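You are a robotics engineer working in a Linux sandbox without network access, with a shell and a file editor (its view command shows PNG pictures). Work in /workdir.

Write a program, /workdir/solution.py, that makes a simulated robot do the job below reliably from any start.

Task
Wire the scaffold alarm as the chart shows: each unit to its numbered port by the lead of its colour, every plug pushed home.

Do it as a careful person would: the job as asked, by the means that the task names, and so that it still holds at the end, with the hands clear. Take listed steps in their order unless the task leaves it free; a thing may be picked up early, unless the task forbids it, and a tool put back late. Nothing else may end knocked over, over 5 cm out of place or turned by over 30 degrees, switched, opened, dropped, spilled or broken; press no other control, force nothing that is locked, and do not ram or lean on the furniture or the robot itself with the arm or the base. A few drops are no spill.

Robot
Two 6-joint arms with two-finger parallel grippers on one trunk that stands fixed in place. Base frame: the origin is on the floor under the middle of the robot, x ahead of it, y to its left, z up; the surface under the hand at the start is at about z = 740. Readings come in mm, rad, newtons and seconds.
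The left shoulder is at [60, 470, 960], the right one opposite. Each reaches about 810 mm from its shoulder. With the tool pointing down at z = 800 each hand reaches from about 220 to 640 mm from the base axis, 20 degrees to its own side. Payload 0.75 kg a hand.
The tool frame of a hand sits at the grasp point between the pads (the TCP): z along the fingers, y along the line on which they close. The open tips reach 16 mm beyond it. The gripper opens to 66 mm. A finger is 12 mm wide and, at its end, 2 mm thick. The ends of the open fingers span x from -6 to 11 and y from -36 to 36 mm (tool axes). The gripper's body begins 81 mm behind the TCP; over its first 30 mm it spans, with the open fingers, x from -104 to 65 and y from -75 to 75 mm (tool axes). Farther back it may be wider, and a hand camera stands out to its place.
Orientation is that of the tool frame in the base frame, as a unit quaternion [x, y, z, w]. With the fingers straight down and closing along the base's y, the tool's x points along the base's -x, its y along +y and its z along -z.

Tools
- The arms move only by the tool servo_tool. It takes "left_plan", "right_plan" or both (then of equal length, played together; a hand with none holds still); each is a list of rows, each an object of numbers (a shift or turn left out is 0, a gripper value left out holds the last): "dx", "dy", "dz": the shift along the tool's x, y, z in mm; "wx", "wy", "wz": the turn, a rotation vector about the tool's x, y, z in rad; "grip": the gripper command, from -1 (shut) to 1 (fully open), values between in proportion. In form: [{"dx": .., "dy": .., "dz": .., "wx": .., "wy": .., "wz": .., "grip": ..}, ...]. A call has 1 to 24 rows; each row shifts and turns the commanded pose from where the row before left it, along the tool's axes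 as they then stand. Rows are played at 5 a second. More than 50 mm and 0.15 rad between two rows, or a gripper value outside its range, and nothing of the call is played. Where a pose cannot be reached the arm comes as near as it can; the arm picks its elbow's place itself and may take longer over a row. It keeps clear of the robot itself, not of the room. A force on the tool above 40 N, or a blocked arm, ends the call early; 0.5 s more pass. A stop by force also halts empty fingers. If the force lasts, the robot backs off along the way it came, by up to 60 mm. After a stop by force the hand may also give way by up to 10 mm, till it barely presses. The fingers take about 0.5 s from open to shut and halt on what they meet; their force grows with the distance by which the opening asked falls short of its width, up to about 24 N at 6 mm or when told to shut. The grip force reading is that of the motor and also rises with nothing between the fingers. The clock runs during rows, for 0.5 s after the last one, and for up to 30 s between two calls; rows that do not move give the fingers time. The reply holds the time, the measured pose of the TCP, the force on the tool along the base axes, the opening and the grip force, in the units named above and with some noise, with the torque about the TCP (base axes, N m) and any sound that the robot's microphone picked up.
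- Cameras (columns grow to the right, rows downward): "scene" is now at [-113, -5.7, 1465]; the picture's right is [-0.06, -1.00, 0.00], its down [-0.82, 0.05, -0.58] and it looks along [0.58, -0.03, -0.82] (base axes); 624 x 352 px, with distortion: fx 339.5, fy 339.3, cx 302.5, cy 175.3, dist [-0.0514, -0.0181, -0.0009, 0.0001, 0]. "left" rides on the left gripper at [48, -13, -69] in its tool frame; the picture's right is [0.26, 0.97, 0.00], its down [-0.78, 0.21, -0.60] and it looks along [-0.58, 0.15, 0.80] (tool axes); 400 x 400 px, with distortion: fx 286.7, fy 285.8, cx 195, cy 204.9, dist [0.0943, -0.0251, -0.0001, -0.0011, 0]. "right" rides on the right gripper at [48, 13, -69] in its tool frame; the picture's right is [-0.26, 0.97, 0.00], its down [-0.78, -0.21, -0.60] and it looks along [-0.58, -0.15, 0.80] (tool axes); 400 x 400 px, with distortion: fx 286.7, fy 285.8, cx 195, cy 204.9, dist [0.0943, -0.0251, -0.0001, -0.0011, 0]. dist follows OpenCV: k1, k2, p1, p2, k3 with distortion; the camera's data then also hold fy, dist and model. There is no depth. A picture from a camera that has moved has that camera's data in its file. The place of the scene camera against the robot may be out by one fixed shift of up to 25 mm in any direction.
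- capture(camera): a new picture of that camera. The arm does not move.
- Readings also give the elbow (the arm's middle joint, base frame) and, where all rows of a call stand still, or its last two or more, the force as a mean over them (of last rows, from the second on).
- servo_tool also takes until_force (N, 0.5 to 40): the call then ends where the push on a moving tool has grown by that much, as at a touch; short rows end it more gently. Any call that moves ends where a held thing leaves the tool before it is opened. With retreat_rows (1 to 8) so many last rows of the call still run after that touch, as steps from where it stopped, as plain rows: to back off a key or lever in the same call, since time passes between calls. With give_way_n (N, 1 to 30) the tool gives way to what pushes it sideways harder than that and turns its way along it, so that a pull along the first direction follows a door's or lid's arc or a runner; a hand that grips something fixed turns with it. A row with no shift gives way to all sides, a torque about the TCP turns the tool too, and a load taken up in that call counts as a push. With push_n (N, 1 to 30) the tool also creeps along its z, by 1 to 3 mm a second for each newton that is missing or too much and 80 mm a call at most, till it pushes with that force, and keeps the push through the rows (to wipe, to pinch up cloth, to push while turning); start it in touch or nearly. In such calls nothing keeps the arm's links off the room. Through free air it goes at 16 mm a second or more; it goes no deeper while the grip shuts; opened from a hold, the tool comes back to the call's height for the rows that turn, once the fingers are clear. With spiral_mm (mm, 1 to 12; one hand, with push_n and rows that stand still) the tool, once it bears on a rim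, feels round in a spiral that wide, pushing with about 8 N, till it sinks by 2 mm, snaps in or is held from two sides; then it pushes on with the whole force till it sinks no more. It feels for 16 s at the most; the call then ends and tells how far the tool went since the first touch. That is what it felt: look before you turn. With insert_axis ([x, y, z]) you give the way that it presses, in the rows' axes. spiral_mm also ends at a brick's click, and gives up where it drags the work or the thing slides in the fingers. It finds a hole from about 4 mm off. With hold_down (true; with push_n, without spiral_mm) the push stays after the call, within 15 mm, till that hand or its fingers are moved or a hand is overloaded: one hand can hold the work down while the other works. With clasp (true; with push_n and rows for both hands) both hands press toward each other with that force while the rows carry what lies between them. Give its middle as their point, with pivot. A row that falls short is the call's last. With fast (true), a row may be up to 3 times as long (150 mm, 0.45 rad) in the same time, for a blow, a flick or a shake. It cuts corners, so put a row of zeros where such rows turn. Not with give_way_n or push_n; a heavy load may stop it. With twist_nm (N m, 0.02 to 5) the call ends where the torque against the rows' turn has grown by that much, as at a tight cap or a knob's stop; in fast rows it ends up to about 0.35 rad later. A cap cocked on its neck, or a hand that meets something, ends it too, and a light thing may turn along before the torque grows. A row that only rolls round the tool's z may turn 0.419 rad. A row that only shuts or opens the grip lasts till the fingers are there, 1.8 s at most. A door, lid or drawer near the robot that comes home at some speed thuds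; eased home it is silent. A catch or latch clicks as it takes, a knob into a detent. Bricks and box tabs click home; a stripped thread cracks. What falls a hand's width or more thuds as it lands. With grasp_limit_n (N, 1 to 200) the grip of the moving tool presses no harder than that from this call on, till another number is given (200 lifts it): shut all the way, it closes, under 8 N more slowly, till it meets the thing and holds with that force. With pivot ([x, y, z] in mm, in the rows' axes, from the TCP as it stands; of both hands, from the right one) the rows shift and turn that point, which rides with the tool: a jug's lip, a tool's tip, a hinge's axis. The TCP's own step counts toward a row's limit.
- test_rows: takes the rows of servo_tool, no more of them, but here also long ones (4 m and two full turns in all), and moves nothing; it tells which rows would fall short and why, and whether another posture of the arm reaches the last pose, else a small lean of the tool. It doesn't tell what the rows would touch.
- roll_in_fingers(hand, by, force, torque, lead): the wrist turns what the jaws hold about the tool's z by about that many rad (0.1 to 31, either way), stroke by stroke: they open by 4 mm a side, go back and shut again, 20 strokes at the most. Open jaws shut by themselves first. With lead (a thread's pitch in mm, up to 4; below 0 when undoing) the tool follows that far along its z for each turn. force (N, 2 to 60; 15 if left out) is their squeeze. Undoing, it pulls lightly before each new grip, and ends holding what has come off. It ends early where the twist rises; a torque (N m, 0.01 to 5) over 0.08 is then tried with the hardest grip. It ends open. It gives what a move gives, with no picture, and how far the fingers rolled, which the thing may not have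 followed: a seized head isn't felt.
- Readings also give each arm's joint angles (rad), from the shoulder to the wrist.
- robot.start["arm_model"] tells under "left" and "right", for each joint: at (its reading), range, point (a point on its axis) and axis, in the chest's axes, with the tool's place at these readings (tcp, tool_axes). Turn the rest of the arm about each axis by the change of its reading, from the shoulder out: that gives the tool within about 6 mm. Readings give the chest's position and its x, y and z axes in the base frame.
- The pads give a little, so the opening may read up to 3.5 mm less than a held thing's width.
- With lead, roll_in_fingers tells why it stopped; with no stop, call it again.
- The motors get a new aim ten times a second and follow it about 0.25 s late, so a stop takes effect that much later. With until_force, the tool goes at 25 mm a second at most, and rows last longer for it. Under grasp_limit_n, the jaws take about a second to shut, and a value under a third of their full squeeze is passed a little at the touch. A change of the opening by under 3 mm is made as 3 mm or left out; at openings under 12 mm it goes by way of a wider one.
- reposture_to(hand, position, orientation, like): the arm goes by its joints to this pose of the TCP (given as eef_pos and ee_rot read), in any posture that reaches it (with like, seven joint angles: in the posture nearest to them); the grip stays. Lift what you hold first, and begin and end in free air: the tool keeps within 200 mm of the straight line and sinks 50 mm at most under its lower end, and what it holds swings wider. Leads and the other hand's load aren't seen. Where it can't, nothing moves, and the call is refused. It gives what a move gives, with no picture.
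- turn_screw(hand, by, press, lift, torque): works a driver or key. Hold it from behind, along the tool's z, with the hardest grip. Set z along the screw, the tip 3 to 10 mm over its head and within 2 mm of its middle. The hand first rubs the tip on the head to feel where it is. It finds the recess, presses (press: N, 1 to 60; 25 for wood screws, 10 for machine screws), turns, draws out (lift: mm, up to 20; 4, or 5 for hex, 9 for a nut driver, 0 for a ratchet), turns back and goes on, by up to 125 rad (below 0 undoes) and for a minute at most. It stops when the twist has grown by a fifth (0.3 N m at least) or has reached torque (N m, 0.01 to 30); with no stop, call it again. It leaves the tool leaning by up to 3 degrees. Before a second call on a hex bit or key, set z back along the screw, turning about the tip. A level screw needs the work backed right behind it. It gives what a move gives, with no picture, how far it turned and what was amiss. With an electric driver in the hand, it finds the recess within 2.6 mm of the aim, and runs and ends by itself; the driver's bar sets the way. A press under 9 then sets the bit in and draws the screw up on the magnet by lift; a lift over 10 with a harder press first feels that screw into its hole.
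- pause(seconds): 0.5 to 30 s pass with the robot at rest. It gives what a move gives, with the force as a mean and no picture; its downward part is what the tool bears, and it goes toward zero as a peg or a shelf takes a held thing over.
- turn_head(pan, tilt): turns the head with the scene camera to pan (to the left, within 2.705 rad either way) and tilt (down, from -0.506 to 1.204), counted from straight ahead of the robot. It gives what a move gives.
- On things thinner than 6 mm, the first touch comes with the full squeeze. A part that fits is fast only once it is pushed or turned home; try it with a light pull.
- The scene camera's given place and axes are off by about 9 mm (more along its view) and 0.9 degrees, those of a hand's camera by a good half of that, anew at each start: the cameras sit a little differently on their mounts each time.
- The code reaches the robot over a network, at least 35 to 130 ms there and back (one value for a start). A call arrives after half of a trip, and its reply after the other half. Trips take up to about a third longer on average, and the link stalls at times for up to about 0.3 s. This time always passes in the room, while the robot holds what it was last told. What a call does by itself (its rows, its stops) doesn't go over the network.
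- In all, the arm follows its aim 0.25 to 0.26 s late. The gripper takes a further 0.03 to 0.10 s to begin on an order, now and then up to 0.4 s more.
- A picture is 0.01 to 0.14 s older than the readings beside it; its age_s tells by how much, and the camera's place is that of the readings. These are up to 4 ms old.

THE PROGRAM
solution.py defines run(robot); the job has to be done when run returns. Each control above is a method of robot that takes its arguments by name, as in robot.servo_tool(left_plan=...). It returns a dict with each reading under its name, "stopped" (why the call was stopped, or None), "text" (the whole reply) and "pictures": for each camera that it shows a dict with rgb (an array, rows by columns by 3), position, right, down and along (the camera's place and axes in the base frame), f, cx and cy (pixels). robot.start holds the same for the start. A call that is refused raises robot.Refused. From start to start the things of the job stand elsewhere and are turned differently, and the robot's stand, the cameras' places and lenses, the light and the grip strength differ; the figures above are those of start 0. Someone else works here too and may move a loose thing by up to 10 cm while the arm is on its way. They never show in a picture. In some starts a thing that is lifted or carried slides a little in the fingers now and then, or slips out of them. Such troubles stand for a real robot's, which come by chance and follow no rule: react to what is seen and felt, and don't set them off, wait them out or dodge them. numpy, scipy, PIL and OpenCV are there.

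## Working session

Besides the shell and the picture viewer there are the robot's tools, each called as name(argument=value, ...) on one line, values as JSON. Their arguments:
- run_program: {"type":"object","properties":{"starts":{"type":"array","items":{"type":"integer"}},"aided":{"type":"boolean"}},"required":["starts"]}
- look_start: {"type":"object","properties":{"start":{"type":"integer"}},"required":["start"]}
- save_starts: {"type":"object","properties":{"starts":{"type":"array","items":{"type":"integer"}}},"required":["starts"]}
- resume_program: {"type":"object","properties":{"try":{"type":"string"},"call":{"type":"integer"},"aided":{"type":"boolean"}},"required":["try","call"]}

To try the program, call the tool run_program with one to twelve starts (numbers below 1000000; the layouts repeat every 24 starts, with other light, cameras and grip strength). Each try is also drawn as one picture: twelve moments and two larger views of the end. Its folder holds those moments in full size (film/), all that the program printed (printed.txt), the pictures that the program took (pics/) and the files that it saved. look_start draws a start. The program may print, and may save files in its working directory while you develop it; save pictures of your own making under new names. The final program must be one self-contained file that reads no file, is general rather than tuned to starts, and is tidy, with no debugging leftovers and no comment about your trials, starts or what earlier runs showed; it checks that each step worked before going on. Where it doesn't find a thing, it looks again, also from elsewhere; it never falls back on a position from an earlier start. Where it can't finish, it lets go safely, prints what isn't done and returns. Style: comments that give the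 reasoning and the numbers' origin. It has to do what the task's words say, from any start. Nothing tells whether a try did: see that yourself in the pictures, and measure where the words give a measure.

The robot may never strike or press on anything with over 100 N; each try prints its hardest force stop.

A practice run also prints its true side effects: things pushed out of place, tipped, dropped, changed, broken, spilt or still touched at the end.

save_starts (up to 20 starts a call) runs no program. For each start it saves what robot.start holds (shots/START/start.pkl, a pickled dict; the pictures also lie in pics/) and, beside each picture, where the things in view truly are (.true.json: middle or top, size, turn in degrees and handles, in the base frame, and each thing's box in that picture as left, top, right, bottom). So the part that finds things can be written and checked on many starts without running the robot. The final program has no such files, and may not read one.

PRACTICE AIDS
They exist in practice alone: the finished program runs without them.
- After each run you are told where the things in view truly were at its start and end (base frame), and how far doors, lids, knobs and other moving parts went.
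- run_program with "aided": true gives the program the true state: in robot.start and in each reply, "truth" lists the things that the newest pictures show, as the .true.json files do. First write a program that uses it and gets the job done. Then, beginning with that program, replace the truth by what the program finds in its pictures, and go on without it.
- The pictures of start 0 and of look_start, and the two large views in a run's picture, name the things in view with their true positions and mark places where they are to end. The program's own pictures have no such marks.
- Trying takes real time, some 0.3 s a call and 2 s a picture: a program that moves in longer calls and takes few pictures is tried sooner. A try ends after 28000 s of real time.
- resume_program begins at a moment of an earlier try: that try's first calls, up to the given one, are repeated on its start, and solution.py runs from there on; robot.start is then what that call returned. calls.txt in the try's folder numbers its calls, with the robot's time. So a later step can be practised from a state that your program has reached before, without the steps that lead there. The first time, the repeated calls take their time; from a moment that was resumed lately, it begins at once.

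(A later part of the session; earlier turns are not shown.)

View /workdir/m1.png

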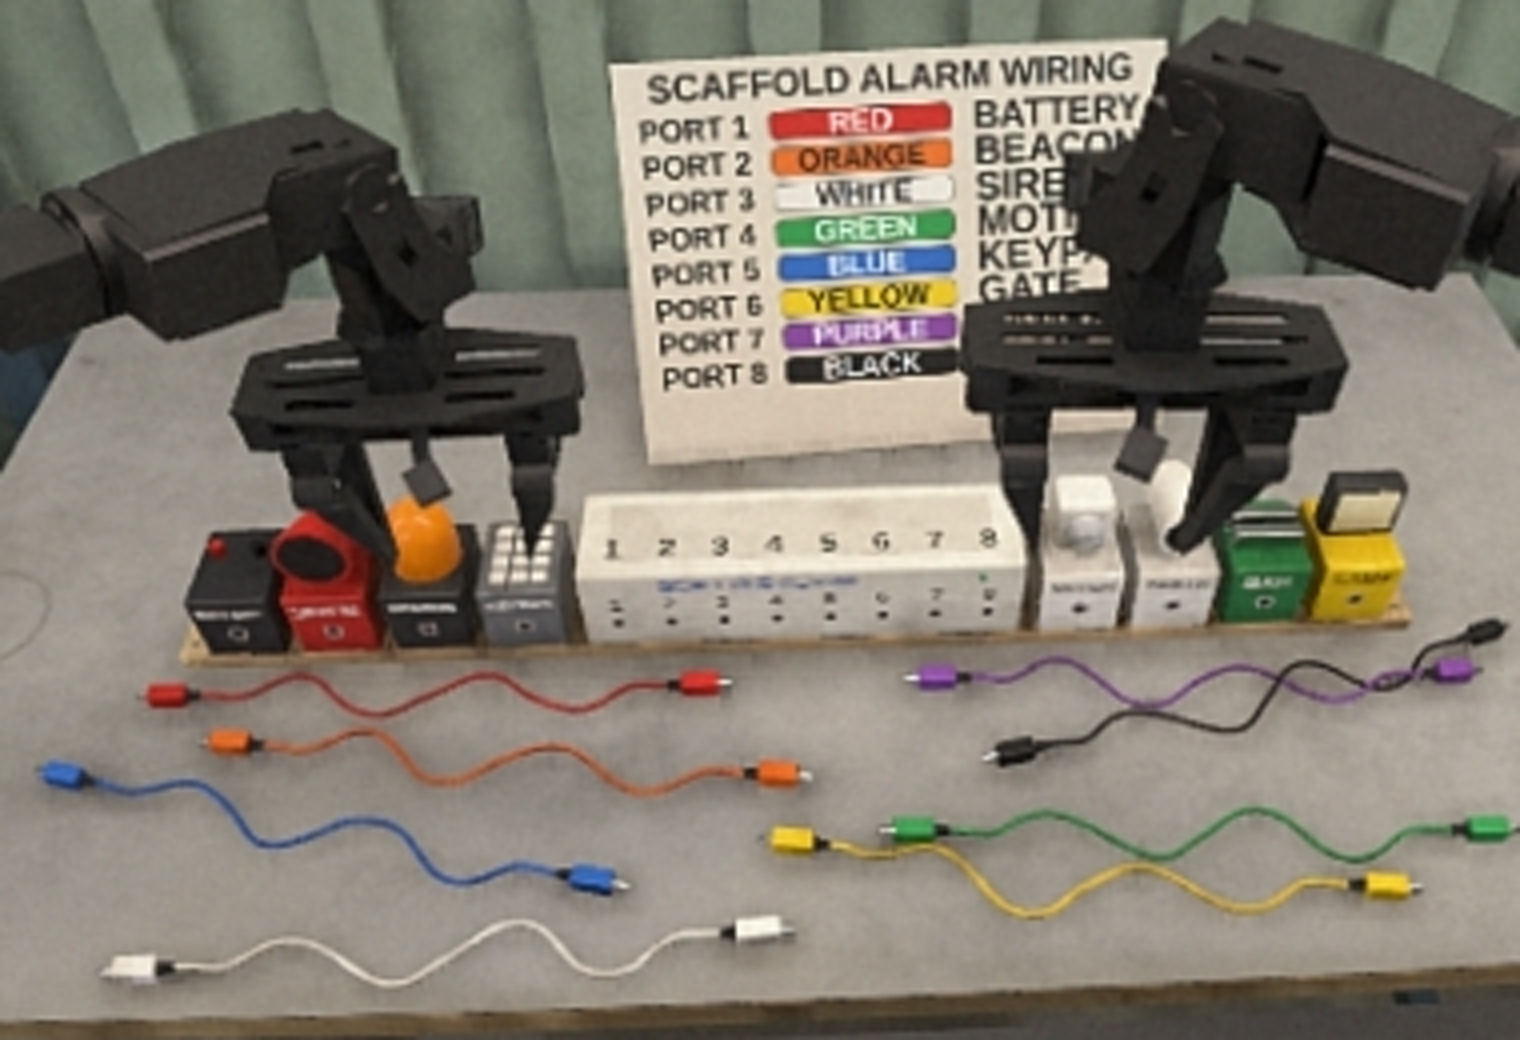

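View /workdir/m2.png

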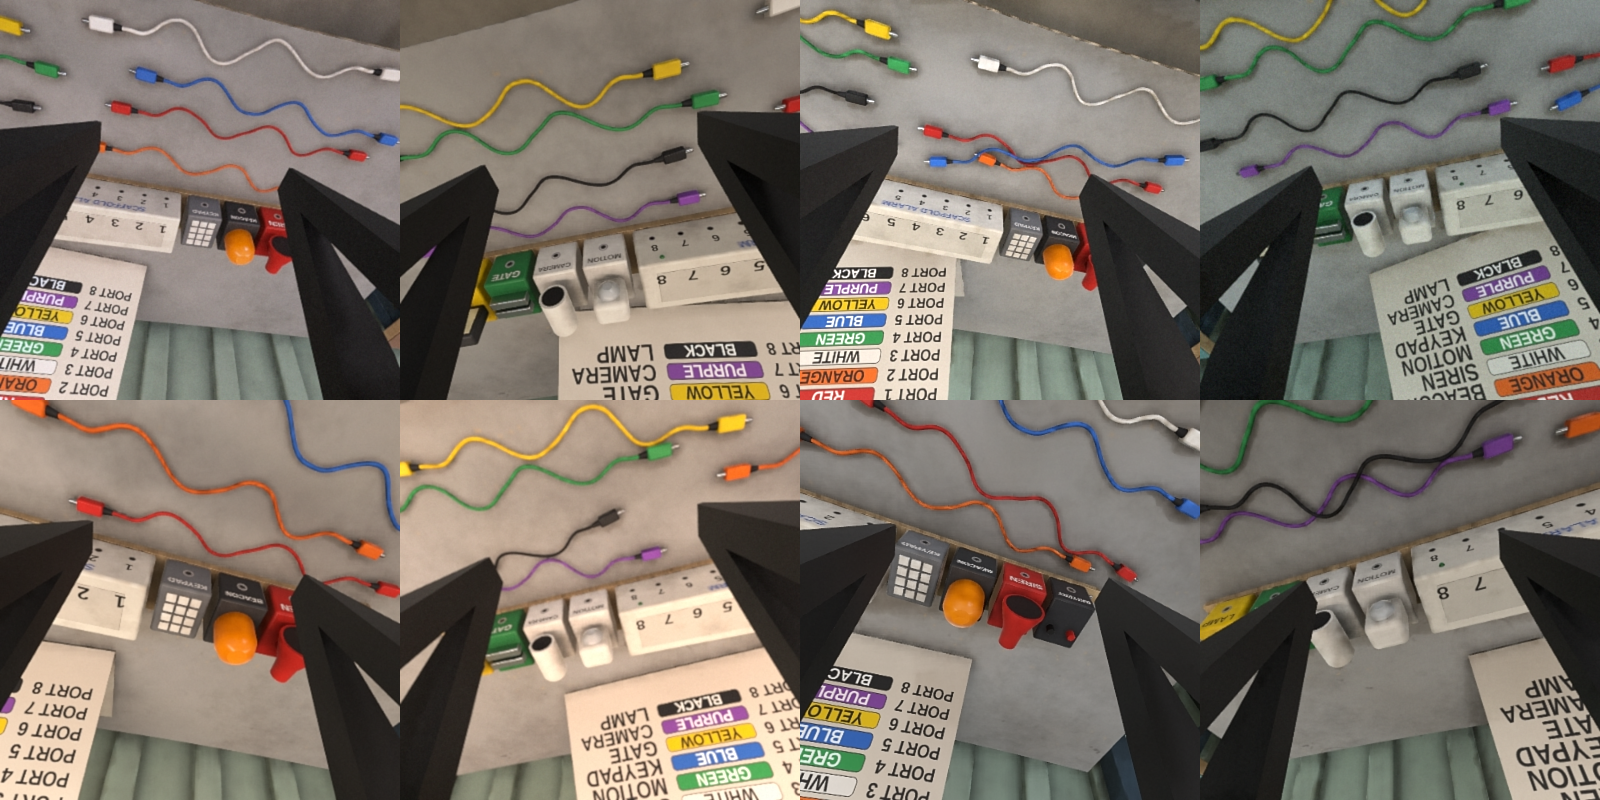

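```bash
cd /workdir; mkdir -p dev; cat > dev/base.py <<'EOF'
import numpy as np, cv2, pickle, time
from scipy.spatial.transform import Rotation as Rot
np.set_printoptions(precision=2, suppress=True, linewidth=160)
def Kd(c):
    return np.array([[c['f'],0,c['cx']],[0,c['fy'],c['cy']],[0,0,1.]]), np.array(c['dist'],float)
def camR(c):
    return np.array([c['right'],c['down'],c['along']],float).T
def rays(c,uv):
    K,d=Kd(c)
    n=cv2.undistortPoints(np.array(uv,float).reshape(-1,1,2),K,d).reshape(-1,2)
    return np.c_[n,np.ones(len(n))]@camR(c).T
def onz(c,uv,z):
    r=rays(c,uv); p=np.array(c['position'],float)
    return p+r*((z-p[2])/r[:,2])[:,None]
def proj(c,P):
    K,d=Kd(c)
    q=(np.array(P,float).reshape(-1,3)-c['position'])@camR(c)
    return cv2.projectPoints(q,np.zeros(3),np.zeros(3),K,d)[0].reshape(-1,2)
def down(yaw=0.,tilt=0.):
    # fingers down, leaning forward by tilt, heading yaw
    R0=np.diag([-1.,1,-1])
    return Rot.from_euler('z',yaw).as_matrix()@Rot.from_euler('y',-tilt).as_matrix()@R0
def pose(r,h):
    return np.array(r[h+'_eef_pos'],float), Rot.from_quat(r[h+'_ee_rot']).as_matrix()
def rows_between(p0,R0,p1,R1,step=40.,turn=0.13,nmin=1,grip=None):
    w=Rot.from_matrix(R0.T@R1).as_rotvec()
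    n=max(nmin,int(np.ceil(np.linalg.norm(p1-p0)/step)),int(np.ceil(np.linalg.norm(w)/turn)))
    rows=[];R=R0
    for i in range(n):
        d=R.T@((p1-p0)/n)
        row=dict(dx=float(d[0]),dy=float(d[1]),dz=float(d[2]),wx=float(w[0]/n),wy=float(w[1]/n),wz=float(w[2]/n))
        if grip is not None: row['grip']=grip
        rows.append(row)
        R=R@Rot.from_rotvec(w/n).as_matrix()
    return rows
EOF
python3 -c "
exec(open('dev/base.py').read())
d=pickle.load(open('shots/9/start.pkl','rb'));c=d['scene']
px=np.array([[185,662],[1410,626],[585,643],[1028,627]])/4+[90,30]
print(onz(c,px,745))
px=np.array([[238,632],[333,630],[428,628],[524,626],[618,623],[671,621],[724,619],[987,611],[1081,607],[1172,604],[1265,602],[1355,600]])/4+[90,30]
print(onz(c,px,770))
d=pickle.load(open('shots/0/start.pkl','rb'));c=d['scene']
print(onz(c,[[262,136],[373,131],[157,141],[475,127]],745))
"

```

```text
Traceback (most recent call last):
  File "<string>", line 3, in <module>
    d=pickle.load(open('shots/9/start.pkl','rb'));c=d['scene']
                                                    ~^^^^^^^^^
KeyError: 'scene'
```

```bash
cd /workdir; python3 -c "
exec(open('dev/base.py').read())
d=pickle.load(open('shots/9/start.pkl','rb'));c=d['pictures']['scene']
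px=np.array([[185,662],[1410,626],[585,643],[1028,627]])/4+[90,30]
print(onz(c,px,745))
px=np.array([[238,632],[333,630],[428,628],[524,626],[618,623],[671,621],[724,619],[987,611],[1081,607],[1172,604],[1265,602],[1355,600]])/4+[90,30]
print(onz(c,px,770))
d=pickle.load(open('shots/0/start.pkl','rb'));c=d['pictures']['scene']
print(onz(c,[[262,136],[373,131],[157,141],[475,127]],745))
import json
for s in range(24):
    d=json.load(open(f'shots/{s}/pics/000_scene.true.json'))
    print(s,[ (t['name'][0],[int(v) for v in t['centre']]) for t in d['things'] if 'plug' in t['name'] and t['name'][0] in 'wog'])
"

```

```text
[[ 488.08  441.02  745.  ]
 [ 482.13 -436.22  745.  ]
 [ 493.59  156.7   745.  ]
 [ 494.22 -159.19  745.  ]]
[[ 493.25  395.45  770.  ]
 [ 492.28  328.38  770.  ]
 [ 491.27  261.84  770.  ]
 [ 490.21  194.97  770.  ]
 [ 490.08  129.76  770.  ]
 [ 490.28   93.02  770.  ]
 [ 490.47   56.24  770.  ]
 [ 489.52 -127.18  770.  ]
 [ 490.17 -193.53  770.  ]
 [ 489.97 -258.17  770.  ]
 [ 488.76 -324.61  770.  ]
 [ 487.6  -389.57  770.  ]]
[[ 537.25   70.31  745.  ]
 [ 537.67 -247.17  745.  ]
 [ 537.33  367.68  745.  ]
 [ 537.37 -552.14  745.  ]]
0 [('w', [264, 350, 746]), ('w', [289, -13, 746]), ('o', [427, 304, 746]), ('o', [403, -56, 746]), ('g', [332, -135, 746]), ('g', [338, -498, 746])]
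1 [('w', [314, 429, 746]), ('w', [335, 66, 746]), ('o', [511, 423, 746]), ('o', [493, 60, 746]), ('g', [399, 1, 746]), ('g', [387, -363, 746])]
2 [('w', [360, 469, 746]), ('w', [408, 109, 746]), ('o', [372, 297, 746]), ('o', [412, -64, 746]), ('g', [270, -27, 746]), ('g', [275, -391, 746])]
3 [('w', [281, 483, 746]), ('w', [293, 120, 746]), ('o', [480, 510, 746]), ('o', [423, 151, 746]), ('g', [326, 11, 746]), ('g', [327, -352, 746])]
4 [('w', [272, 368, 746]), ('w', [308, 6, 746]), ('o', [455, 329, 746]), ('o', [469, -34, 746]), ('g', [336, -95, 746]), ('g', [344, -459, 746])]
5 [('w', [267, 404, 746]), ('w', [264, 40, 746]), ('o', [437, 378, 746]), ('o', [436, 15, 746]), ('g', [355, -146, 747]), ('g', [350, -508, 746])]
6 [('w', [301, 322, 746]), ('w', [272, -40, 746]), ('o', [420, 335, 746]), ('o', [448, -27, 746]), ('g', [354, -90, 746]), ('g', [352, -454, 746])]
7 [('w', [279, 461, 746]), ('w', [291, 97, 746]), ('o', [469, 336, 746]), ('o', [472, -28, 746]), ('g', [352, -106, 746]), ('g', [351, -469, 746])]
8 [('w', [321, 386, 746]), ('w', [351, 23, 746]), ('o', [524, 473, 746]), ('o', [497, 110, 746]), ('g', [406, -124, 746]), ('g', [422, -488, 746])]
9 [('w', [268, 396, 746]), ('w', [281, 33, 746]), ('o', [430, 381, 746]), ('o', [392, 20, 746]), ('g', [346, -64, 746]), ('g', [329, -427, 746])]
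10 [('w', [293, 298, 746]), ('w', [380, -54, 746]), ('o', [419, 296, 746]), ('o', [439, -67, 746]), ('g', [474, -208, 746]), ('g', [472, -571, 746])]
11 [('w', [345, 397, 746]), ('w', [340, 34, 746]), ('o', [488, 377, 746]), ('o', [523, 15, 746]), ('g', [400, -161, 746]), ('g', [384, -522, 746])]
12 [('w', [269, 429, 746]), ('w', [310, 68, 746]), ('o', [464, 431, 746]), ('o', [411, 71, 746]), ('g', [347, -39, 746]), ('g', [341, -403, 746])]
13 [('w', [341, 428, 746]), ('w', [351, 65, 746]), ('o', [513, 441, 746]), ('o', [495, 77, 746]), ('g', [408, -95, 746]), ('g', [399, -453, 746])]
14 [('w', [305, 451, 746]), ('w', [312, 87, 746]), ('o', [475, 405, 746]), ('o', [462, 42, 746]), ('g', [268, 16, 746]), ('g', [326, -342, 746])]
15 [('w', [263, 341, 746]), ('w', [268, -21, 746]), ('o', [430, 452, 746]), ('o', [421, 88, 746]), ('g', [333, 60, 746]), ('g', [334, -298, 746])]
16 [('w', [405, 494, 746]), ('w', [358, 134, 746]), ('o', [510, 413, 746]), ('o', [466, 52, 746]), ('g', [520, -138, 746]), ('g', [490, -501, 746])]
17 [('w', [295, 489, 746]), ('w', [266, 126, 746]), ('o', [448, 435, 746]), ('o', [468, 72, 746]), ('g', [348, 69, 746]), ('g', [339, -294, 746])]
18 [('w', [270, 382, 746]), ('w', [254, 18, 746]), ('o', [415, 304, 746]), ('o', [399, -59, 746]), ('g', [293, -166, 746]), ('g', [301, -529, 746])]
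19 [('w', [336, 438, 746]), ('w', [345, 75, 746]), ('o', [501, 527, 746]), ('o', [502, 166, 747]), ('g', [403, -75, 746]), ('g', [443, -438, 748])]
20 [('w', [359, 462, 746]), ('w', [330, 100, 746]), ('o', [490, 507, 746]), ('o', [506, 144, 746]), ('g', [400, -53, 747]), ('g', [399, -417, 746])]
21 [('w', [357, 472, 746]), ('w', [345, 108, 746]), ('o', [511, 422, 746]), ('o', [520, 59, 746]), ('g', [376, -23, 746]), ('g', [396, -386, 746])]
22 [('w', [261, 532, 746]), ('w', [230, 170, 746]), ('o', [423, 490, 746]), ('o', [389, 128, 746]), ('g', [307, 19, 746]), ('g', [303, -342, 746])]
23 [('w', [239, 509, 746]), ('w', [244, 145, 746]), ('o', [423, 510, 746]), ('o', [391, 148, 746]), ('g', [294, -35, 746]), ('g', [402, -378, 746])]
```

```bash
cd /workdir; cat > dev/e1.py <<'EOF'
LOG=[]
def run(robot):
    print([a for a in dir(robot) if not a.startswith('_')])
    st={'r':robot.start}
    cmd={h:pose(robot.start,h) for h in ('left','right')}
    def show(r,h):
        p,R=pose(r,h)
        print(h,'t',r['t'],'err',p-cmd[h][0],'rot',np.degrees(Rot.from_matrix(R@cmd[h][1].T).as_rotvec()),'F',r[h+'_contact_force'],'stop',r['stopped'],list(r.get('pictures',{})))
    def go(h,p,R,grip=None):
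        p=np.array(p,float)
        rows=rows_between(*cmd[h],p,R,grip=grip)
        r=robot.servo_tool(**{h+'_plan':rows}); cmd[h]=(p,R); show(r,h); LOG.append(r); return r
    def cap(h):
        r=robot.capture(camera=h); LOG.append(r); return r
    r=go('left',[330,300,1000],down(0,0)); print(r['text'])
    r=go('right',[330,-300,1000],down(0,0))
    r=robot.pause(seconds=1); show(r,'left'); print(r['text'])
    for i in range(3):
        r=robot.servo_tool(left_plan=[{}]); show(r,'left')
    r=cap('scene'); print(r['text'], list(r))
    r=robot.turn_head(pan=0,tilt=0.85); print(r['text'])
    cap('scene')
    for y in (300,100,-50):
        go('left',[400,y,850],down(0,0.5)); cap('left')
        go('left',[440,y,790],down(0,0.5)); cap('left')
        go('left',[400,y,850],down(0,0.5))
    print(robot.test_rows(left_plan=[{'dy':-300}])['text'])
    go('left',[330,300,1000],down(0,0))
    for y in (-350,-220,-90):
        go('right',[400,y,850],down(0,0.5)); cap('right')
        go('right',[440,y,790],down(0,0.5)); cap('right')
        go('right',[400,y,850],down(0,0.5))
    go('right',[400,-100,850],down(0,0.5),grip=-1);cap('right')
    go('right',[400,-100,850],down(0,0.5),grip=-0.6);cap('right');cap('scene')
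    pickle.dump(LOG,open('log.pkl','wb'))
EOF
cat dev/base.py dev/e1.py > solution.py
```

```text
(no output)
```

run_program(starts=[9])

```text
start 9: the program ran to its end; ended at 35 s after 46 calls; force stops 0; side effects: none; picture: runs/003_start9/film.png
truly, at the start (base frame, mm): red lead middle [469.0, 254.0, 743.0]; red plug middle [471.0, 436.0, 746.0], turned -45.0 degrees; red plug middle [468.0, 72.0, 746.0], turned -43.0 degrees; white lead middle [275.0, 214.0, 743.0]; white plug middle [268.0, 396.0, 746.0], turned -43.0 degrees; white plug middle [281.0, 33.0, 746.0], turned -46.0 degrees; orange lead middle [411.0, 201.0, 743.0]; orange plug middle [430.0, 381.0, 746.0], turned -51.0 degrees; orange plug middle [392.0, 20.0, 746.0], turned -51.0 degrees; blue lead middle [363.0, 309.0, 743.0]; blue plug middle [407.0, 486.0, 746.0], turned -58.0 degrees; blue plug middle [319.0, 133.0, 746.0], turned -60.0 degrees; green lead middle [337.0, -246.0, 743.0]; green plug middle [346.0, -64.0, 746.0], turned -54.0 degrees; green plug middle [329.0, -427.0, 746.0], turned -51.0 degrees; purple lead middle [458.0, -269.0, 743.0]
truly, at the end (base frame, mm): red lead middle [469.0, 254.0, 743.0]; red plug middle [471.0, 436.0, 746.0], turned -45.0 degrees; red plug middle [468.0, 72.0, 746.0], turned -43.0 degrees; white lead middle [275.0, 214.0, 743.0]; white plug middle [268.0, 396.0, 746.0], turned -43.0 degrees; white plug middle [281.0, 33.0, 746.0], turned -46.0 degrees; orange lead middle [411.0, 201.0, 743.0]; orange plug middle [430.0, 381.0, 746.0], turned -51.0 degrees; orange plug middle [392.0, 20.0, 746.0], turned -51.0 degrees; blue lead middle [363.0, 309.0, 743.0]; blue plug middle [407.0, 486.0, 746.0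], turned -58.0 degrees; blue plug middle [319.0, 133.0, 746.0], turned -60.0 degrees; green lead middle [337.0, -246.0, 743.0]; green plug middle [346.0, -64.0, 746.0], turned -54.0 degrees; green plug middle [329.0, -427.0, 746.0], turned -51.0 degrees; purple lead middle [458.0, -269.0, 743.0]
1263.8]
right_eef_pos: [333.0, -297.9, 996.6]
right_ee_rot: [0.0, 1.0, 0.001, -0.007]
right_contact_force: [7.6, 5.0, 1.8]
right_ft_torque: [-0.16, 0.15, 0.03]
right_gripper_width: 66.0
right_finger_force: 0.0
right_joint angles: [0.557, -0.089, 0.0, 1.887, 0.009, 1.354, 0.553]
right_elbow: [88.0, -453.1, 1264.0]
chest position: [0.1, 0.2, 960.1]
chest axes: [[1.0, 0.0, 0.0], [0.0, 1.0, 0.0], [0.0, 0.0, 1.0]]
head pan, tilt: [-0.002, 0.848]
left t 9.8 err [1.3 0.2 8. ] rot [-0.7  -0.79  0.41] F [0.6, -0.6, 5.0] stop None []
left t 10.9 err [-2.3 -1.   4.9] rot [-0.25 -0.2   0.05] F [-5.1, 3.6, 5.2] stop None []
left t 11.9 err [ 0.6 -2.4 -6.7] rot [-0.11  0.41 -0.03] F [6.8, -5.3, -4.6] stop None []
left t 13.4 err [3.  4.  4.3] rot [-0.47 -0.43 -0.  ] F [-5.5, 8.6, 1.0] stop None []
left t 14.5 err [-3.2  1.6  3.9] rot [ 0.   -0.06  0.  ] F [-6.1, 6.3, 4.2] stop None []
left t 15.5 err [ -1.1   2.7 -11.8] rot [ 0.83  0.3  -0.02] F [5.6, -9.1, -5.2] stop None []
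left t 16.8 err [1.5 2.6 1.8] rot [-0.11 -0.43 -0.03] F [-8.0, 15.3, 0.4] stop None []
left t 17.9 err [ 0.3 -0.7  4.1] rot [ 0.33 -0.17  0.09] F [-8.7, 16.5, 1.9] stop None []
left t 18.9 err [  0.    2.6 -19.2] rot [ 1.45  0.52 -0.1 ] F [8.4, -16.6, -3.3] stop None []
left hand would fall short: row 1 (row 1: joint 2 at its end (1 is at the shoulder); short by 270.0 mm and 0.0 rad; no clear posture reaches the last pose from here)
left t 21.5 err [ 1.6 -3.8 -1.1] rot [-0.11  0.   -0.11] F [7.5, -5.2, 1.1] stop None []
right t 23.1 err [5.7 5.  8.2] rot [ 0.89 -0.79 -0.25] F [1.9, 2.3, 4.0] stop None []
right t 24.2 err [1.6 3.3 3. ] rot [ 0.47 -0.06  0.  ] F [-7.2, -2.2, 4.3] stop None []
right t 25.3 err [ 3.6  2.8 -5. ] rot [0.22 0.27 0.06] F [7.5, 2.7, -4.7] stop None []
right t 26.6 err [ 1.  -3.9  0.3] rot [ 0.3  -0.31  0.2 ] F [-6.6, -6.8, 0.5] stop None []
right t 27.6 err [-3.  -0.8  0.3] rot [ 0.14 -0.06 -0.08] F [-5.4, -4.7, 3.9] stop None []
right t 28.7 err [ 1.6 -1.1 -9.3] rot [-0.22  0.27 -0.06] F [6.0, 5.9, -4.5] stop None []
right t 30.0 err [-0.9 -8.   1.2] rot [ 0.22 -0.31  0.06] F [-5.6, -9.9, 1.0] stop None []
right t 31.0 err [-4.5 -4.9  1.6] rot [-0.36 -0.06  0.03] F [-7.1, -8.7, 3.3] stop None []
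right t 32.0 err [  2.   -2.4 -10.6] rot [-0.81  0.27 -0.09] F [7.1, 9.3, -3.3] stop None []
right t 33.3 err [ -0.9  -2.  -10.9] rot [-1.    0.52  0.22] F [6.6, 10.5, -3.6] stop None []
right t 34.7 err [ -1.3  -2.  -11. ] rot [-0.86  0.63  0.13] F [-0.9, -1.0, -0.5] stop None []
```

```bash
cd /workdir; ls runs runs/003_start9 runs/003_start9/pics | grep -v json | tr '\n' ' '; head -12 runs/003_start9/printed.txt | cut -c1-400; grep -v '^right_\|^left_\|^chest\|^head' runs/003_start9/printed.txt | sed -n 5,25p | cut -c1-300; head -20 runs/003_start9/calls.txt | cut -c1-200
cat > dev/mont.py <<'EOF'
import sys,cv2,numpy as np
def mont(files,cols,out,scale=1,flip=True):
    ims=[]
    for f in files:
        im=cv2.imread(f) if isinstance(f,str) else f
        if flip and im.shape[0]==im.shape[1]: im=im[::-1,::-1].copy()
        if scale!=1: im=cv2.resize(im,None,fx=scale,fy=scale,interpolation=cv2.INTER_CUBIC if scale>1 else cv2.INTER_AREA)
        if isinstance(f,str): cv2.putText(im,f.split('/')[-1][:-4],(2,12),0,0.45,(0,255,255),1)
        ims.append(im)
    H=max(i.shape[0] for i in ims);W=max(i.shape[1] for i in ims)
    rows=(len(ims)+cols-1)//cols
    M=np.zeros((rows*H,cols*W,3),np.uint8)
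    for k,i in enumerate(ims): M[k//cols*H:k//cols*H+i.shape[0],k%cols*W:k%cols*W+i.shape[1]]=i
    cv2.imwrite(out,M)
if __name__=='__main__':
    mont(sys.argv[4:],int(sys.argv[2]),sys.argv[1],float(sys.argv[3]))
EOF
python3 dev/mont.py m1.png 4 1 $(ls runs/003_start9/pics/*left.png runs/003_start9/pics/*right.png | grep -v 000_)
```

```text
runs: 003_start9  runs/003_start9: calls.txt film film.png log.pkl pics printed.txt solution.py  runs/003_start9/pics: 000_left.png 000_right.png 000_scene.png 008_scene.png 010_scene.png 012_left.png 014_left.png 018_left.png 020_left.png 023_left.png 025_left.png 031_right.png 034_right.png 037_right.png 039_right.png 043_right.png 045_right.png 048_right.png 050_right.png 051_scene.png ['Refused', 'start']
left t 1.4 err [ 1.9 -1.4 -3.3] rot [0.46 0.8  0.11] F [8.0, -4.6, 2.2] stop None []
t: 1.4
left_eef_pos: [331.9, 298.6, 996.7]
left_ee_rot: [-0.001, 1.0, 0.004, -0.007]
left_contact_force: [8.0, -4.6, 2.2]
left_ft_torque: [0.2, 0.22, -0.01]
left_gripper_width: 66.0
left_finger_force: 0.1
left_joint angles: [0.562, -0.089, 0.0, 1.887, 0.002, 1.361, 0.562]
left_elbow: [88.1, 452.9, 1263.8]
right_eef_pos: [324.2, -141.8, 1042.9]
right t 3.0 err [ 3.3  3.3 -3.1] rot [-0.23  0.8   0.  ] F [8.5, 6.4, 2.9] stop None []
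left t 4.6 err [ 1.1 -0.1 -3.8] rot [0.46 0.92 0.11] F [7.0, -5.5, 0.8] stop None []
t: 4.6
left t 5.3 err [ 1.   0.  -3.8] rot [0.46 0.92 0.11] F [6.6, -3.8, 0.5] stop None []
left t 6.1 err [ 1.   0.  -3.8] rot [0.46 0.92 0.11] F [6.1, -4.9, 1.8] stop None []
left t 6.8 err [ 1.   0.1 -3.7] rot [0.46 0.92 0.11] F [6.0, -4.3, 1.2] stop None []
taken ['stopped', 'text', 'taken', 'pictures']
t: 8.0
left t 9.8 err [1.3 0.2 8. ] rot [-0.7  -0.79  0.41] F [0.6, -0.6, 5.0] stop None []
left t 10.9 err [-2.3 -1.   4.9] rot [-0.25 -0.2   0.05] F [-5.1, 3.6, 5.2] stop None []
left t 11.9 err [ 0.6 -2.4 -6.7] rot [-0.11  0.41 -0.03] F [6.8, -5.3, -4.6] stop None []
left t 13.4 err [3.  4.  4.3] rot [-0.47 -0.43 -0.  ] F [-5.5, 8.6, 1.0] stop None []
left t 14.5 err [-3.2  1.6  3.9] rot [ 0.   -0.06  0.  ] F [-6.1, 6.3, 4.2] stop None []
left t 15.5 err [ -1.1   2.7 -11.8] rot [ 0.83  0.3  -0.02] F [5.6, -9.1, -5.2] stop None []
left t 16.8 err [1.5 2.6 1.8] rot [-0.11 -0.43 -0.03] F [-8.0, 15.3, 0.4] stop None []
left t 17.9 err [ 0.3 -0.7  4.1] rot [ 0.33 -0.17  0.09] F [-8.7, 16.5, 1.9] stop None []
left t 18.9 err [  0.    2.6 -19.2] rot [ 1.45  0.52 -0.1 ] F [8.4, -16.6, -3.3] stop None []
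left hand would fall short: row 1 (row 1: joint 2 at its end (1 is at the shoulder); short by 270.0 mm and 0.0 rad; no clear posture reaches the last pose from here)
left t 21.5 err [ 1.6 -3.8 -1.1] rot [-0.11  0.   -0.11] F [7.5, -5.2, 1.1] stop None []
right t 23.1 err [5.7 5.  8.2] rot [ 0.89 -0.79 -0.25] F [1.9, 2.3, 4.0] stop None []
right t 24.2 err [1.6 3.3 3. ] rot [ 0.47 -0.06  0.  ] F [-7.2, -2.2, 4.3] stop None []
1 1.4 s servo_tool
2 3.0 s servo_tool
3 4.6 s pause
4 5.3 s servo_tool
5 6.1 s servo_tool
6 6.8 s servo_tool
7 6.9 s capture
8 8.0 s turn_head
9 8.0 s capture
10 9.8 s servo_tool
11 9.8 s capture
12 10.9 s servo_tool
13 10.9 s capture
14 11.9 s servo_tool
15 13.4 s servo_tool
16 13.5 s capture
17 14.5 s servo_tool
18 14.5 s capture
19 15.5 s servo_tool
20 16.8 s servo_tool
```

View /workdir/m1.png

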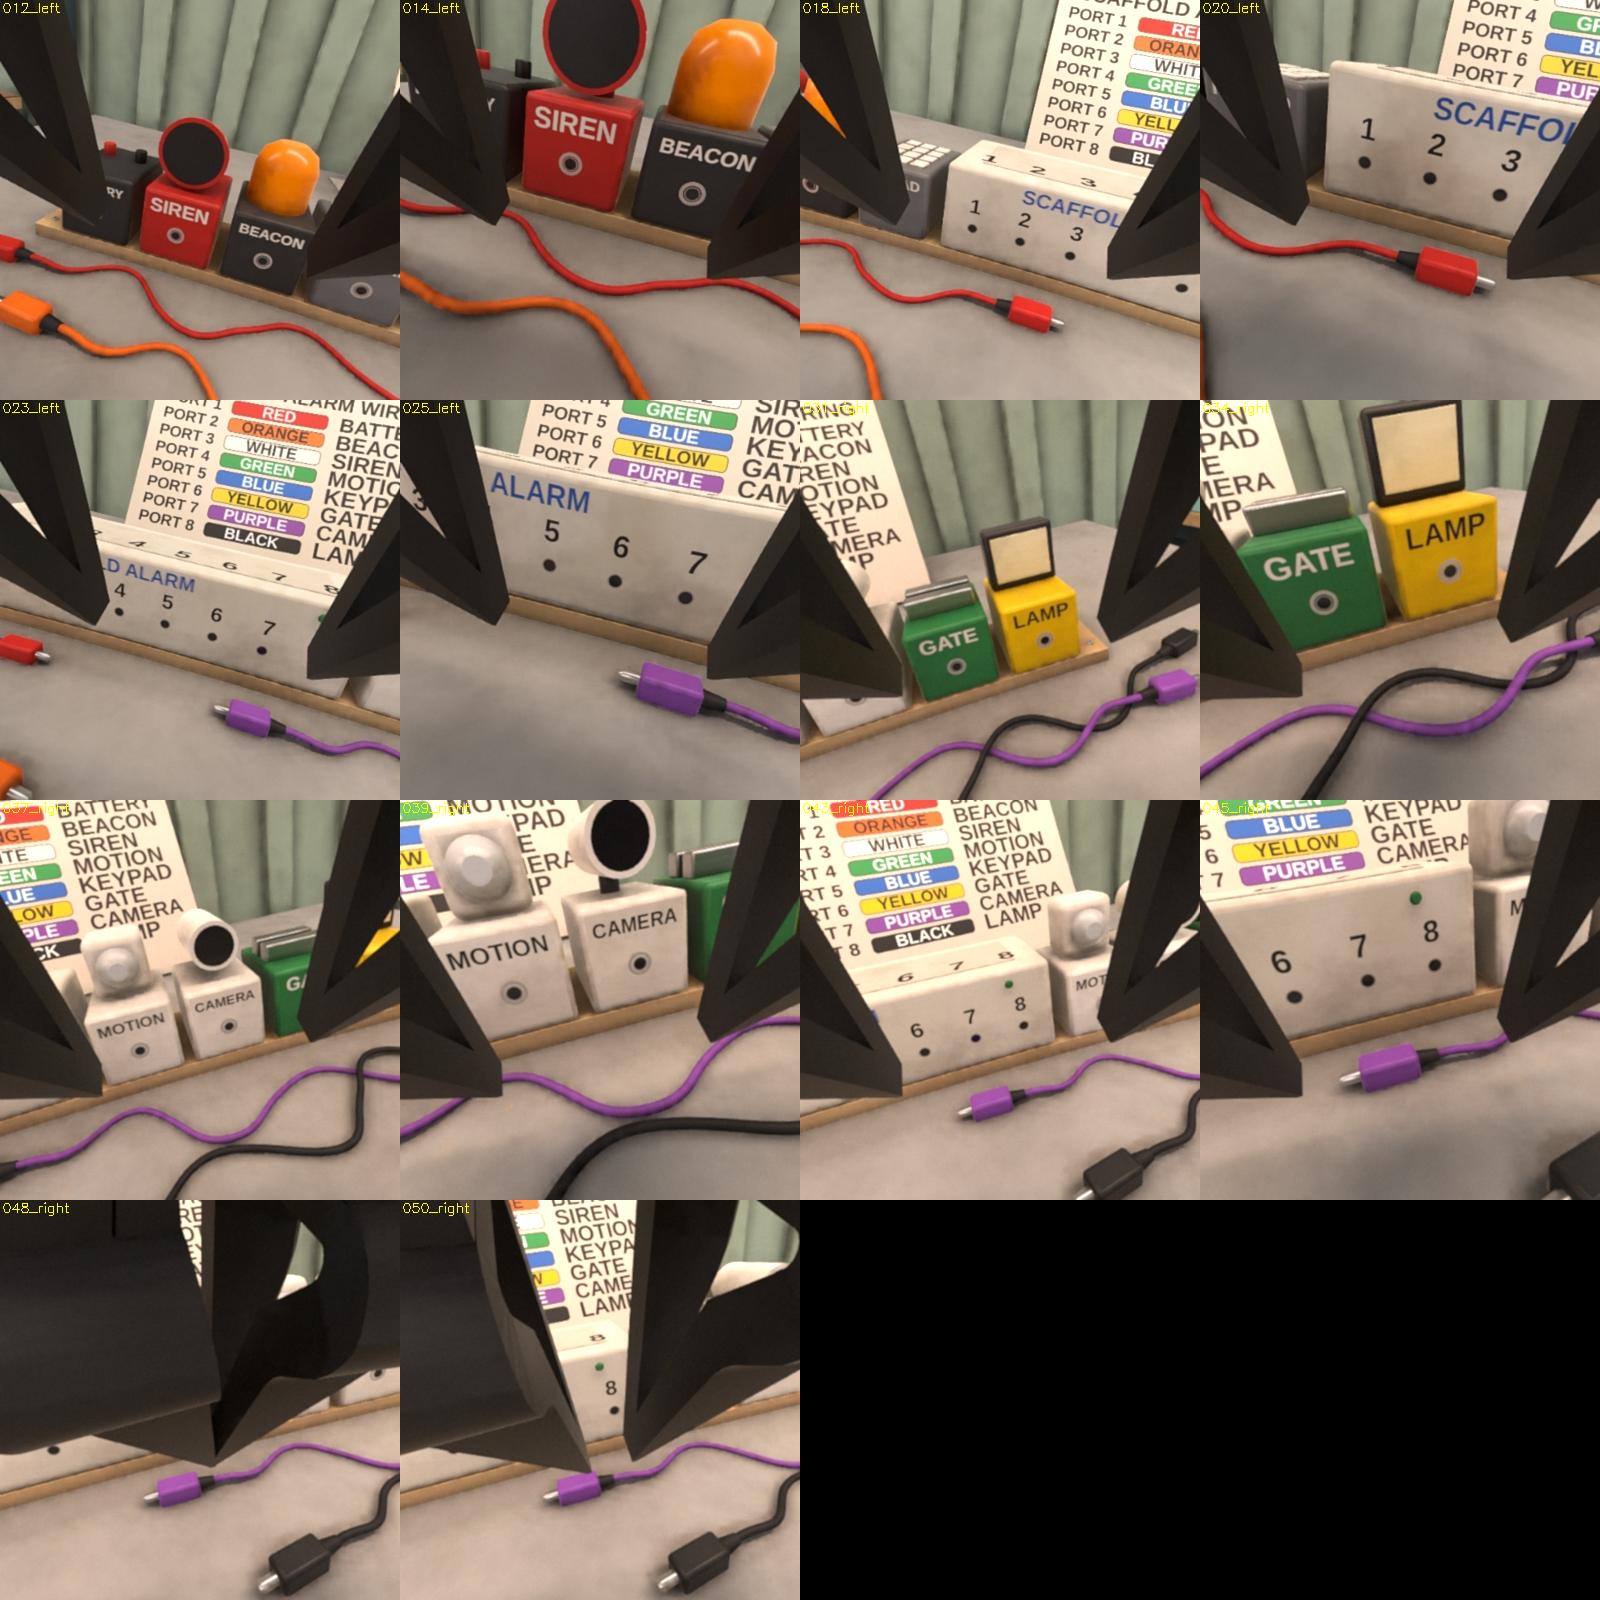

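```bash
cd /workdir
cat >> dev/base.py <<'EOF'
J6=[0,1,3,4,5,6]
class Kin:
    def __init__(s,m,chest):
        s.at=np.array(m['at'])[J6]; s.pt=np.array(m['point'])[J6]+chest; s.ax=np.array(m['axis'])[J6]
        s.ax/=np.linalg.norm(s.ax,axis=1)[:,None]
        s.rng=np.array(m['range'])[J6]
        s.p=np.array(m['tcp'])+chest; s.R=Rot.from_matrix(np.array(m['tool_axes']).T).as_matrix()
    def fk(s,q,jac=False):
        R=np.eye(3);t=np.zeros(3);A=[];P=[]
        for i in range(6):
            A.append(R@s.ax[i]);P.append(R@s.pt[i]+t)
            Ri=cv2.Rodrigues(s.ax[i]*(q[i]-s.at[i]))[0]
            t=R@(s.pt[i]-Ri@s.pt[i])+t; R=R@Ri
        p=R@s.p+t
        if not jac: return p,R@s.R
        A=np.array(A);P=np.array(P)
        return p,R@s.R,np.r_[np.cross(A,p-P).T,A.T]
    def ik(s,p,R,q):
        q=np.array(q,float)
        for _ in range(40):
            p0,R0,J=s.fk(q,True)
            e=np.r_[p-p0,cv2.Rodrigues(R@R0.T)[0].ravel()]
            d=np.linalg.solve(J,e)
            q+=d*min(1,0.3/max(np.abs(d).max(),1e-9))
            if np.abs(d).max()<1e-6: break
        return q
EOF
cat > dev/a1.py <<'EOF'
exec(open('dev/base.py').read())
np.set_printoptions(precision=1)
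S=pickle.load(open('shots/9/start.pkl','rb'))
L=pickle.load(open('runs/003_start9/log.pkl','rb'))
K={h:Kin(S['arm_model'][h],np.array([0,0,960.])) for h in ('left','right')}
cm=[('left',[330,300,1000],0),('right',[330,-300,1000],0)]
for y in (300,100,-50): cm+=[('left',[400,y,850],.5),('left',[440,y,790],.5),('left',[400,y,850],.5)]
cm+=[('left',[330,300,1000],0)]
for y in (-350,-220,-90): cm+=[('right',[400,y,850],.5),('right',[440,y,790],.5),('right',[400,y,850],.5)]
L=[r for r in L if 't' in r]
last={h:K[h].at for h in K}
for (h,p,t),r in zip(cm,L):
    q=np.array(r[h+'_joint angles'])[J6]
    pf,Rf,J=K[h].fk(q,True); pm,Rm=pose(r,h)
    qc=K[h].ik(np.array(p,float),down(0,t),q)
    tau=J.T@np.r_[np.array(r[h+'_contact_force'])/1000,r[h+'_ft_torque']]
    print(h[0],'fk',pf-pm,'q',np.degrees(q).round(),'dq',np.sign(qc-last[h]).astype(int),'e(mrad)',(q-qc)*1000,'tau',tau)
    last[h]=qc
EOF
python3 dev/a1.py; python3 dev/mont.py m1.png 2 1 runs/003_start9/pics/0{10,51}_scene.png
```

```text
l fk [-0.  -0.2  0. ] q [ 32.  -5. 108.   0.  78.  32.] dq [-1 -1  1  1 -1 -1] e(mrad) [  0.1  21.  -11.9   1.6   7.8   1. ] tau [-0.1 -0.1 -2.8 -0.1 -1.5 -0. ]
r fk [ 0.  -0.1  0. ] q [ 32.  -5. 108.   0.  78.  32.] dq [-1 -1  1  1 -1 -1] e(mrad) [ -0.   26.2 -18.3   4.6   6.8  -1.1] tau [ 0.3 -0.3 -3.4  0.1 -1.9  0. ]
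l fk [-0.5  0.2 -0.1] q [ 35.   6. 131. -43.  24.  72.] dq [ 1  1  1 -1 -1  1] e(mrad) [ -2.2 -23.7   1.5  12.5   5.6  -7.4] tau [-0.1 -1.7 -1.5 -0.1 -0.   0.1]
l fk [0.2 0.6 0. ] q [ 31.  21. 125. -60.  17.  87.] dq [-1  1 -1 -1 -1  1] e(mrad) [  3.8 -18.5   9.6  11.1   2.7  -7.2] tau [-0.7 -0.9  1.5  0.1  1.   0. ]
l fk [-0.  -0.2  0.2] q [ 35.   9. 131. -44.  23.  73.] dq [ 1 -1  1  1  1 -1] e(mrad) [  2.8  23.3  -5.5 -12.5 -11.4  16.6] tau [ 0.8  0.6 -2.4 -0.2 -1.5 -0. ]
l fk [-0.   0.5 -0.3] q [ 56.  28.  97. -35.  44.  79.] dq [ 1  1 -1  1  1  1] e(mrad) [-10.4 -16.3  15.9  -6.8 -11.8  -1.7] tau [-0.7  0.4  3.   0.3  1.6 -0.1]
l fk [-0.1 -0.2  0.4] q [ 53.  38.  91. -38.  39.  80.] dq [-1  1 -1 -1 -1  1] e(mrad) [  4.2 -16.9  16.   -1.5   2.6   6. ] tau [-0.3 -0.5  2.2  0.4  1.6  0. ]
l fk [-0.2 -0.3 -0.1] q [ 57.  30.  96. -36.  44.  80.] dq [ 1 -1  1  1  1 -1] e(mrad) [  0.6  20.7   8.9 -12.8 -11.8  14.3] tau [ 1.2  1.  -2.5 -0.2 -2.2 -0.1]
l fk [ 0.3 -0.1  0.6] q [ 65.  54.  47. -28.  68.  73.] dq [ 1  1 -1  1  1 -1] e(mrad) [ -2.7 -15.5  24.8  -9.1 -13.7   5.6] tau [-1.   1.4  3.7  0.3  3.1 -0. ]
l fk [0.3 0.1 0.2] q [ 61.  67.  34. -27.  68.  69.] dq [-1  1 -1  1 -1 -1] e(mrad) [  1.4   7.2 -28.1  -1.5  24.2  -7.4] tau [-1.8  2.1  3.8  0.   3.8 -0. ]
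l fk [ 0.5  0.5 -0.6] q [ 65.  57.  46. -28.  68.  73.] dq [ 1 -1  1 -1  1  1] e(mrad) [-2.7 33.5 -1.2 -2.1 -6.7 -1.4] tau [ 1.4 -0.6 -3.7 -0.1 -3.8  0. ]
l fk [-0.3 -0.1  0.2] q [ 33.  -6. 108.   0.  77.  32.] dq [-1 -1  1  1  1 -1] e(mrad) [ 7.1 11.  -8.9  1.6 -2.2  4. ] tau [ 0.1 -0.3 -3.   0.  -2.1 -0. ]
r fk [-0.1  0.1 -0.3] q [ 26.   3. 135. -40.  19.  62.] dq [-1  1  1 -1 -1  1] e(mrad) [  4.3  -8.9 -21.5  35.3   9.1 -26.7] tau [ 0.4 -1.6 -2.1 -0.1 -0.5  0.1]
r fk [0.1 0.3 0.2] q [ 23.  19. 129. -67.  12.  87.] dq [-1  1 -1 -1 -1  1] e(mrad) [  5.5  -5.2  -8.9  55.3   2.2 -46.9] tau [-0.1 -0.3  2.3  0.2  0.8  0. ]
r fk [0.5 0.1 0. ] q [ 26.   5. 135. -43.  18.  65.] dq [ 1 -1  1  1  1 -1] e(mrad) [ -0.7  27.1 -14.5 -10.7 -11.9  12.3] tau [ 0.1  0.7 -2.1 -0.2 -1.  -0. ]
r fk [-0.2 -0.2  0. ] q [ 45.  14. 120. -42.  31.  79.] dq [ 1  1 -1  1  1  1] e(mrad) [-10.   -8.6  14.6 -12.5 -14.6   5.2] tau [-0.5  0.7  3.4  0.4  1.3 -0.1]
r fk [ 0.4 -0.4 -0.3] q [ 41.  27. 115. -50.  24.  85.] dq [-1  1 -1 -1 -1  1] e(mrad) [  2.6  -5.8  12.2 -13.7  -2.6  18.1] tau [-0.6 -0.4  2.1  0.3  1.2  0.1]
r fk [0.  0.1 0.3] q [ 45.  16. 119. -42.  31.  80.] dq [ 1 -1  1  1  1 -1] e(mrad) [ -5.   24.4   0.6 -21.5 -16.6  21.2] tau [ 0.7  0.7 -2.2 -0.3 -1.5 -0. ]
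r fk [0.3 0.  0.1] q [ 57.  29.  96. -35.  45.  80.] dq [ 1  1 -1  1  1  1] e(mrad) [ -6.5 -22.9  38.6 -17.6 -18.7  15.3] tau [-1.2  0.6  3.4  0.4  1.9 -0. ]
r fk [ 0.7 -0.2  0.3] q [ 53.  39.  90. -37.  40.  80.] dq [-1  1 -1 -1 -1  1] e(mrad) [  1.4 -18.4  29.3 -10.5  -3.2  13.7] tau [-0.7  0.3  3.3  0.4  2.1  0. ]
r fk [-0.2  0.2 -0.4] q [ 57.  31.  93. -35.  45.  80.] dq [ 1 -1  1  1  1 -1] e(mrad) [-4.5 24.1 -1.4 -8.6 -7.7  6.3] tau [ 0.7  0.1 -3.2 -0.5 -2.2 -0.1]
```

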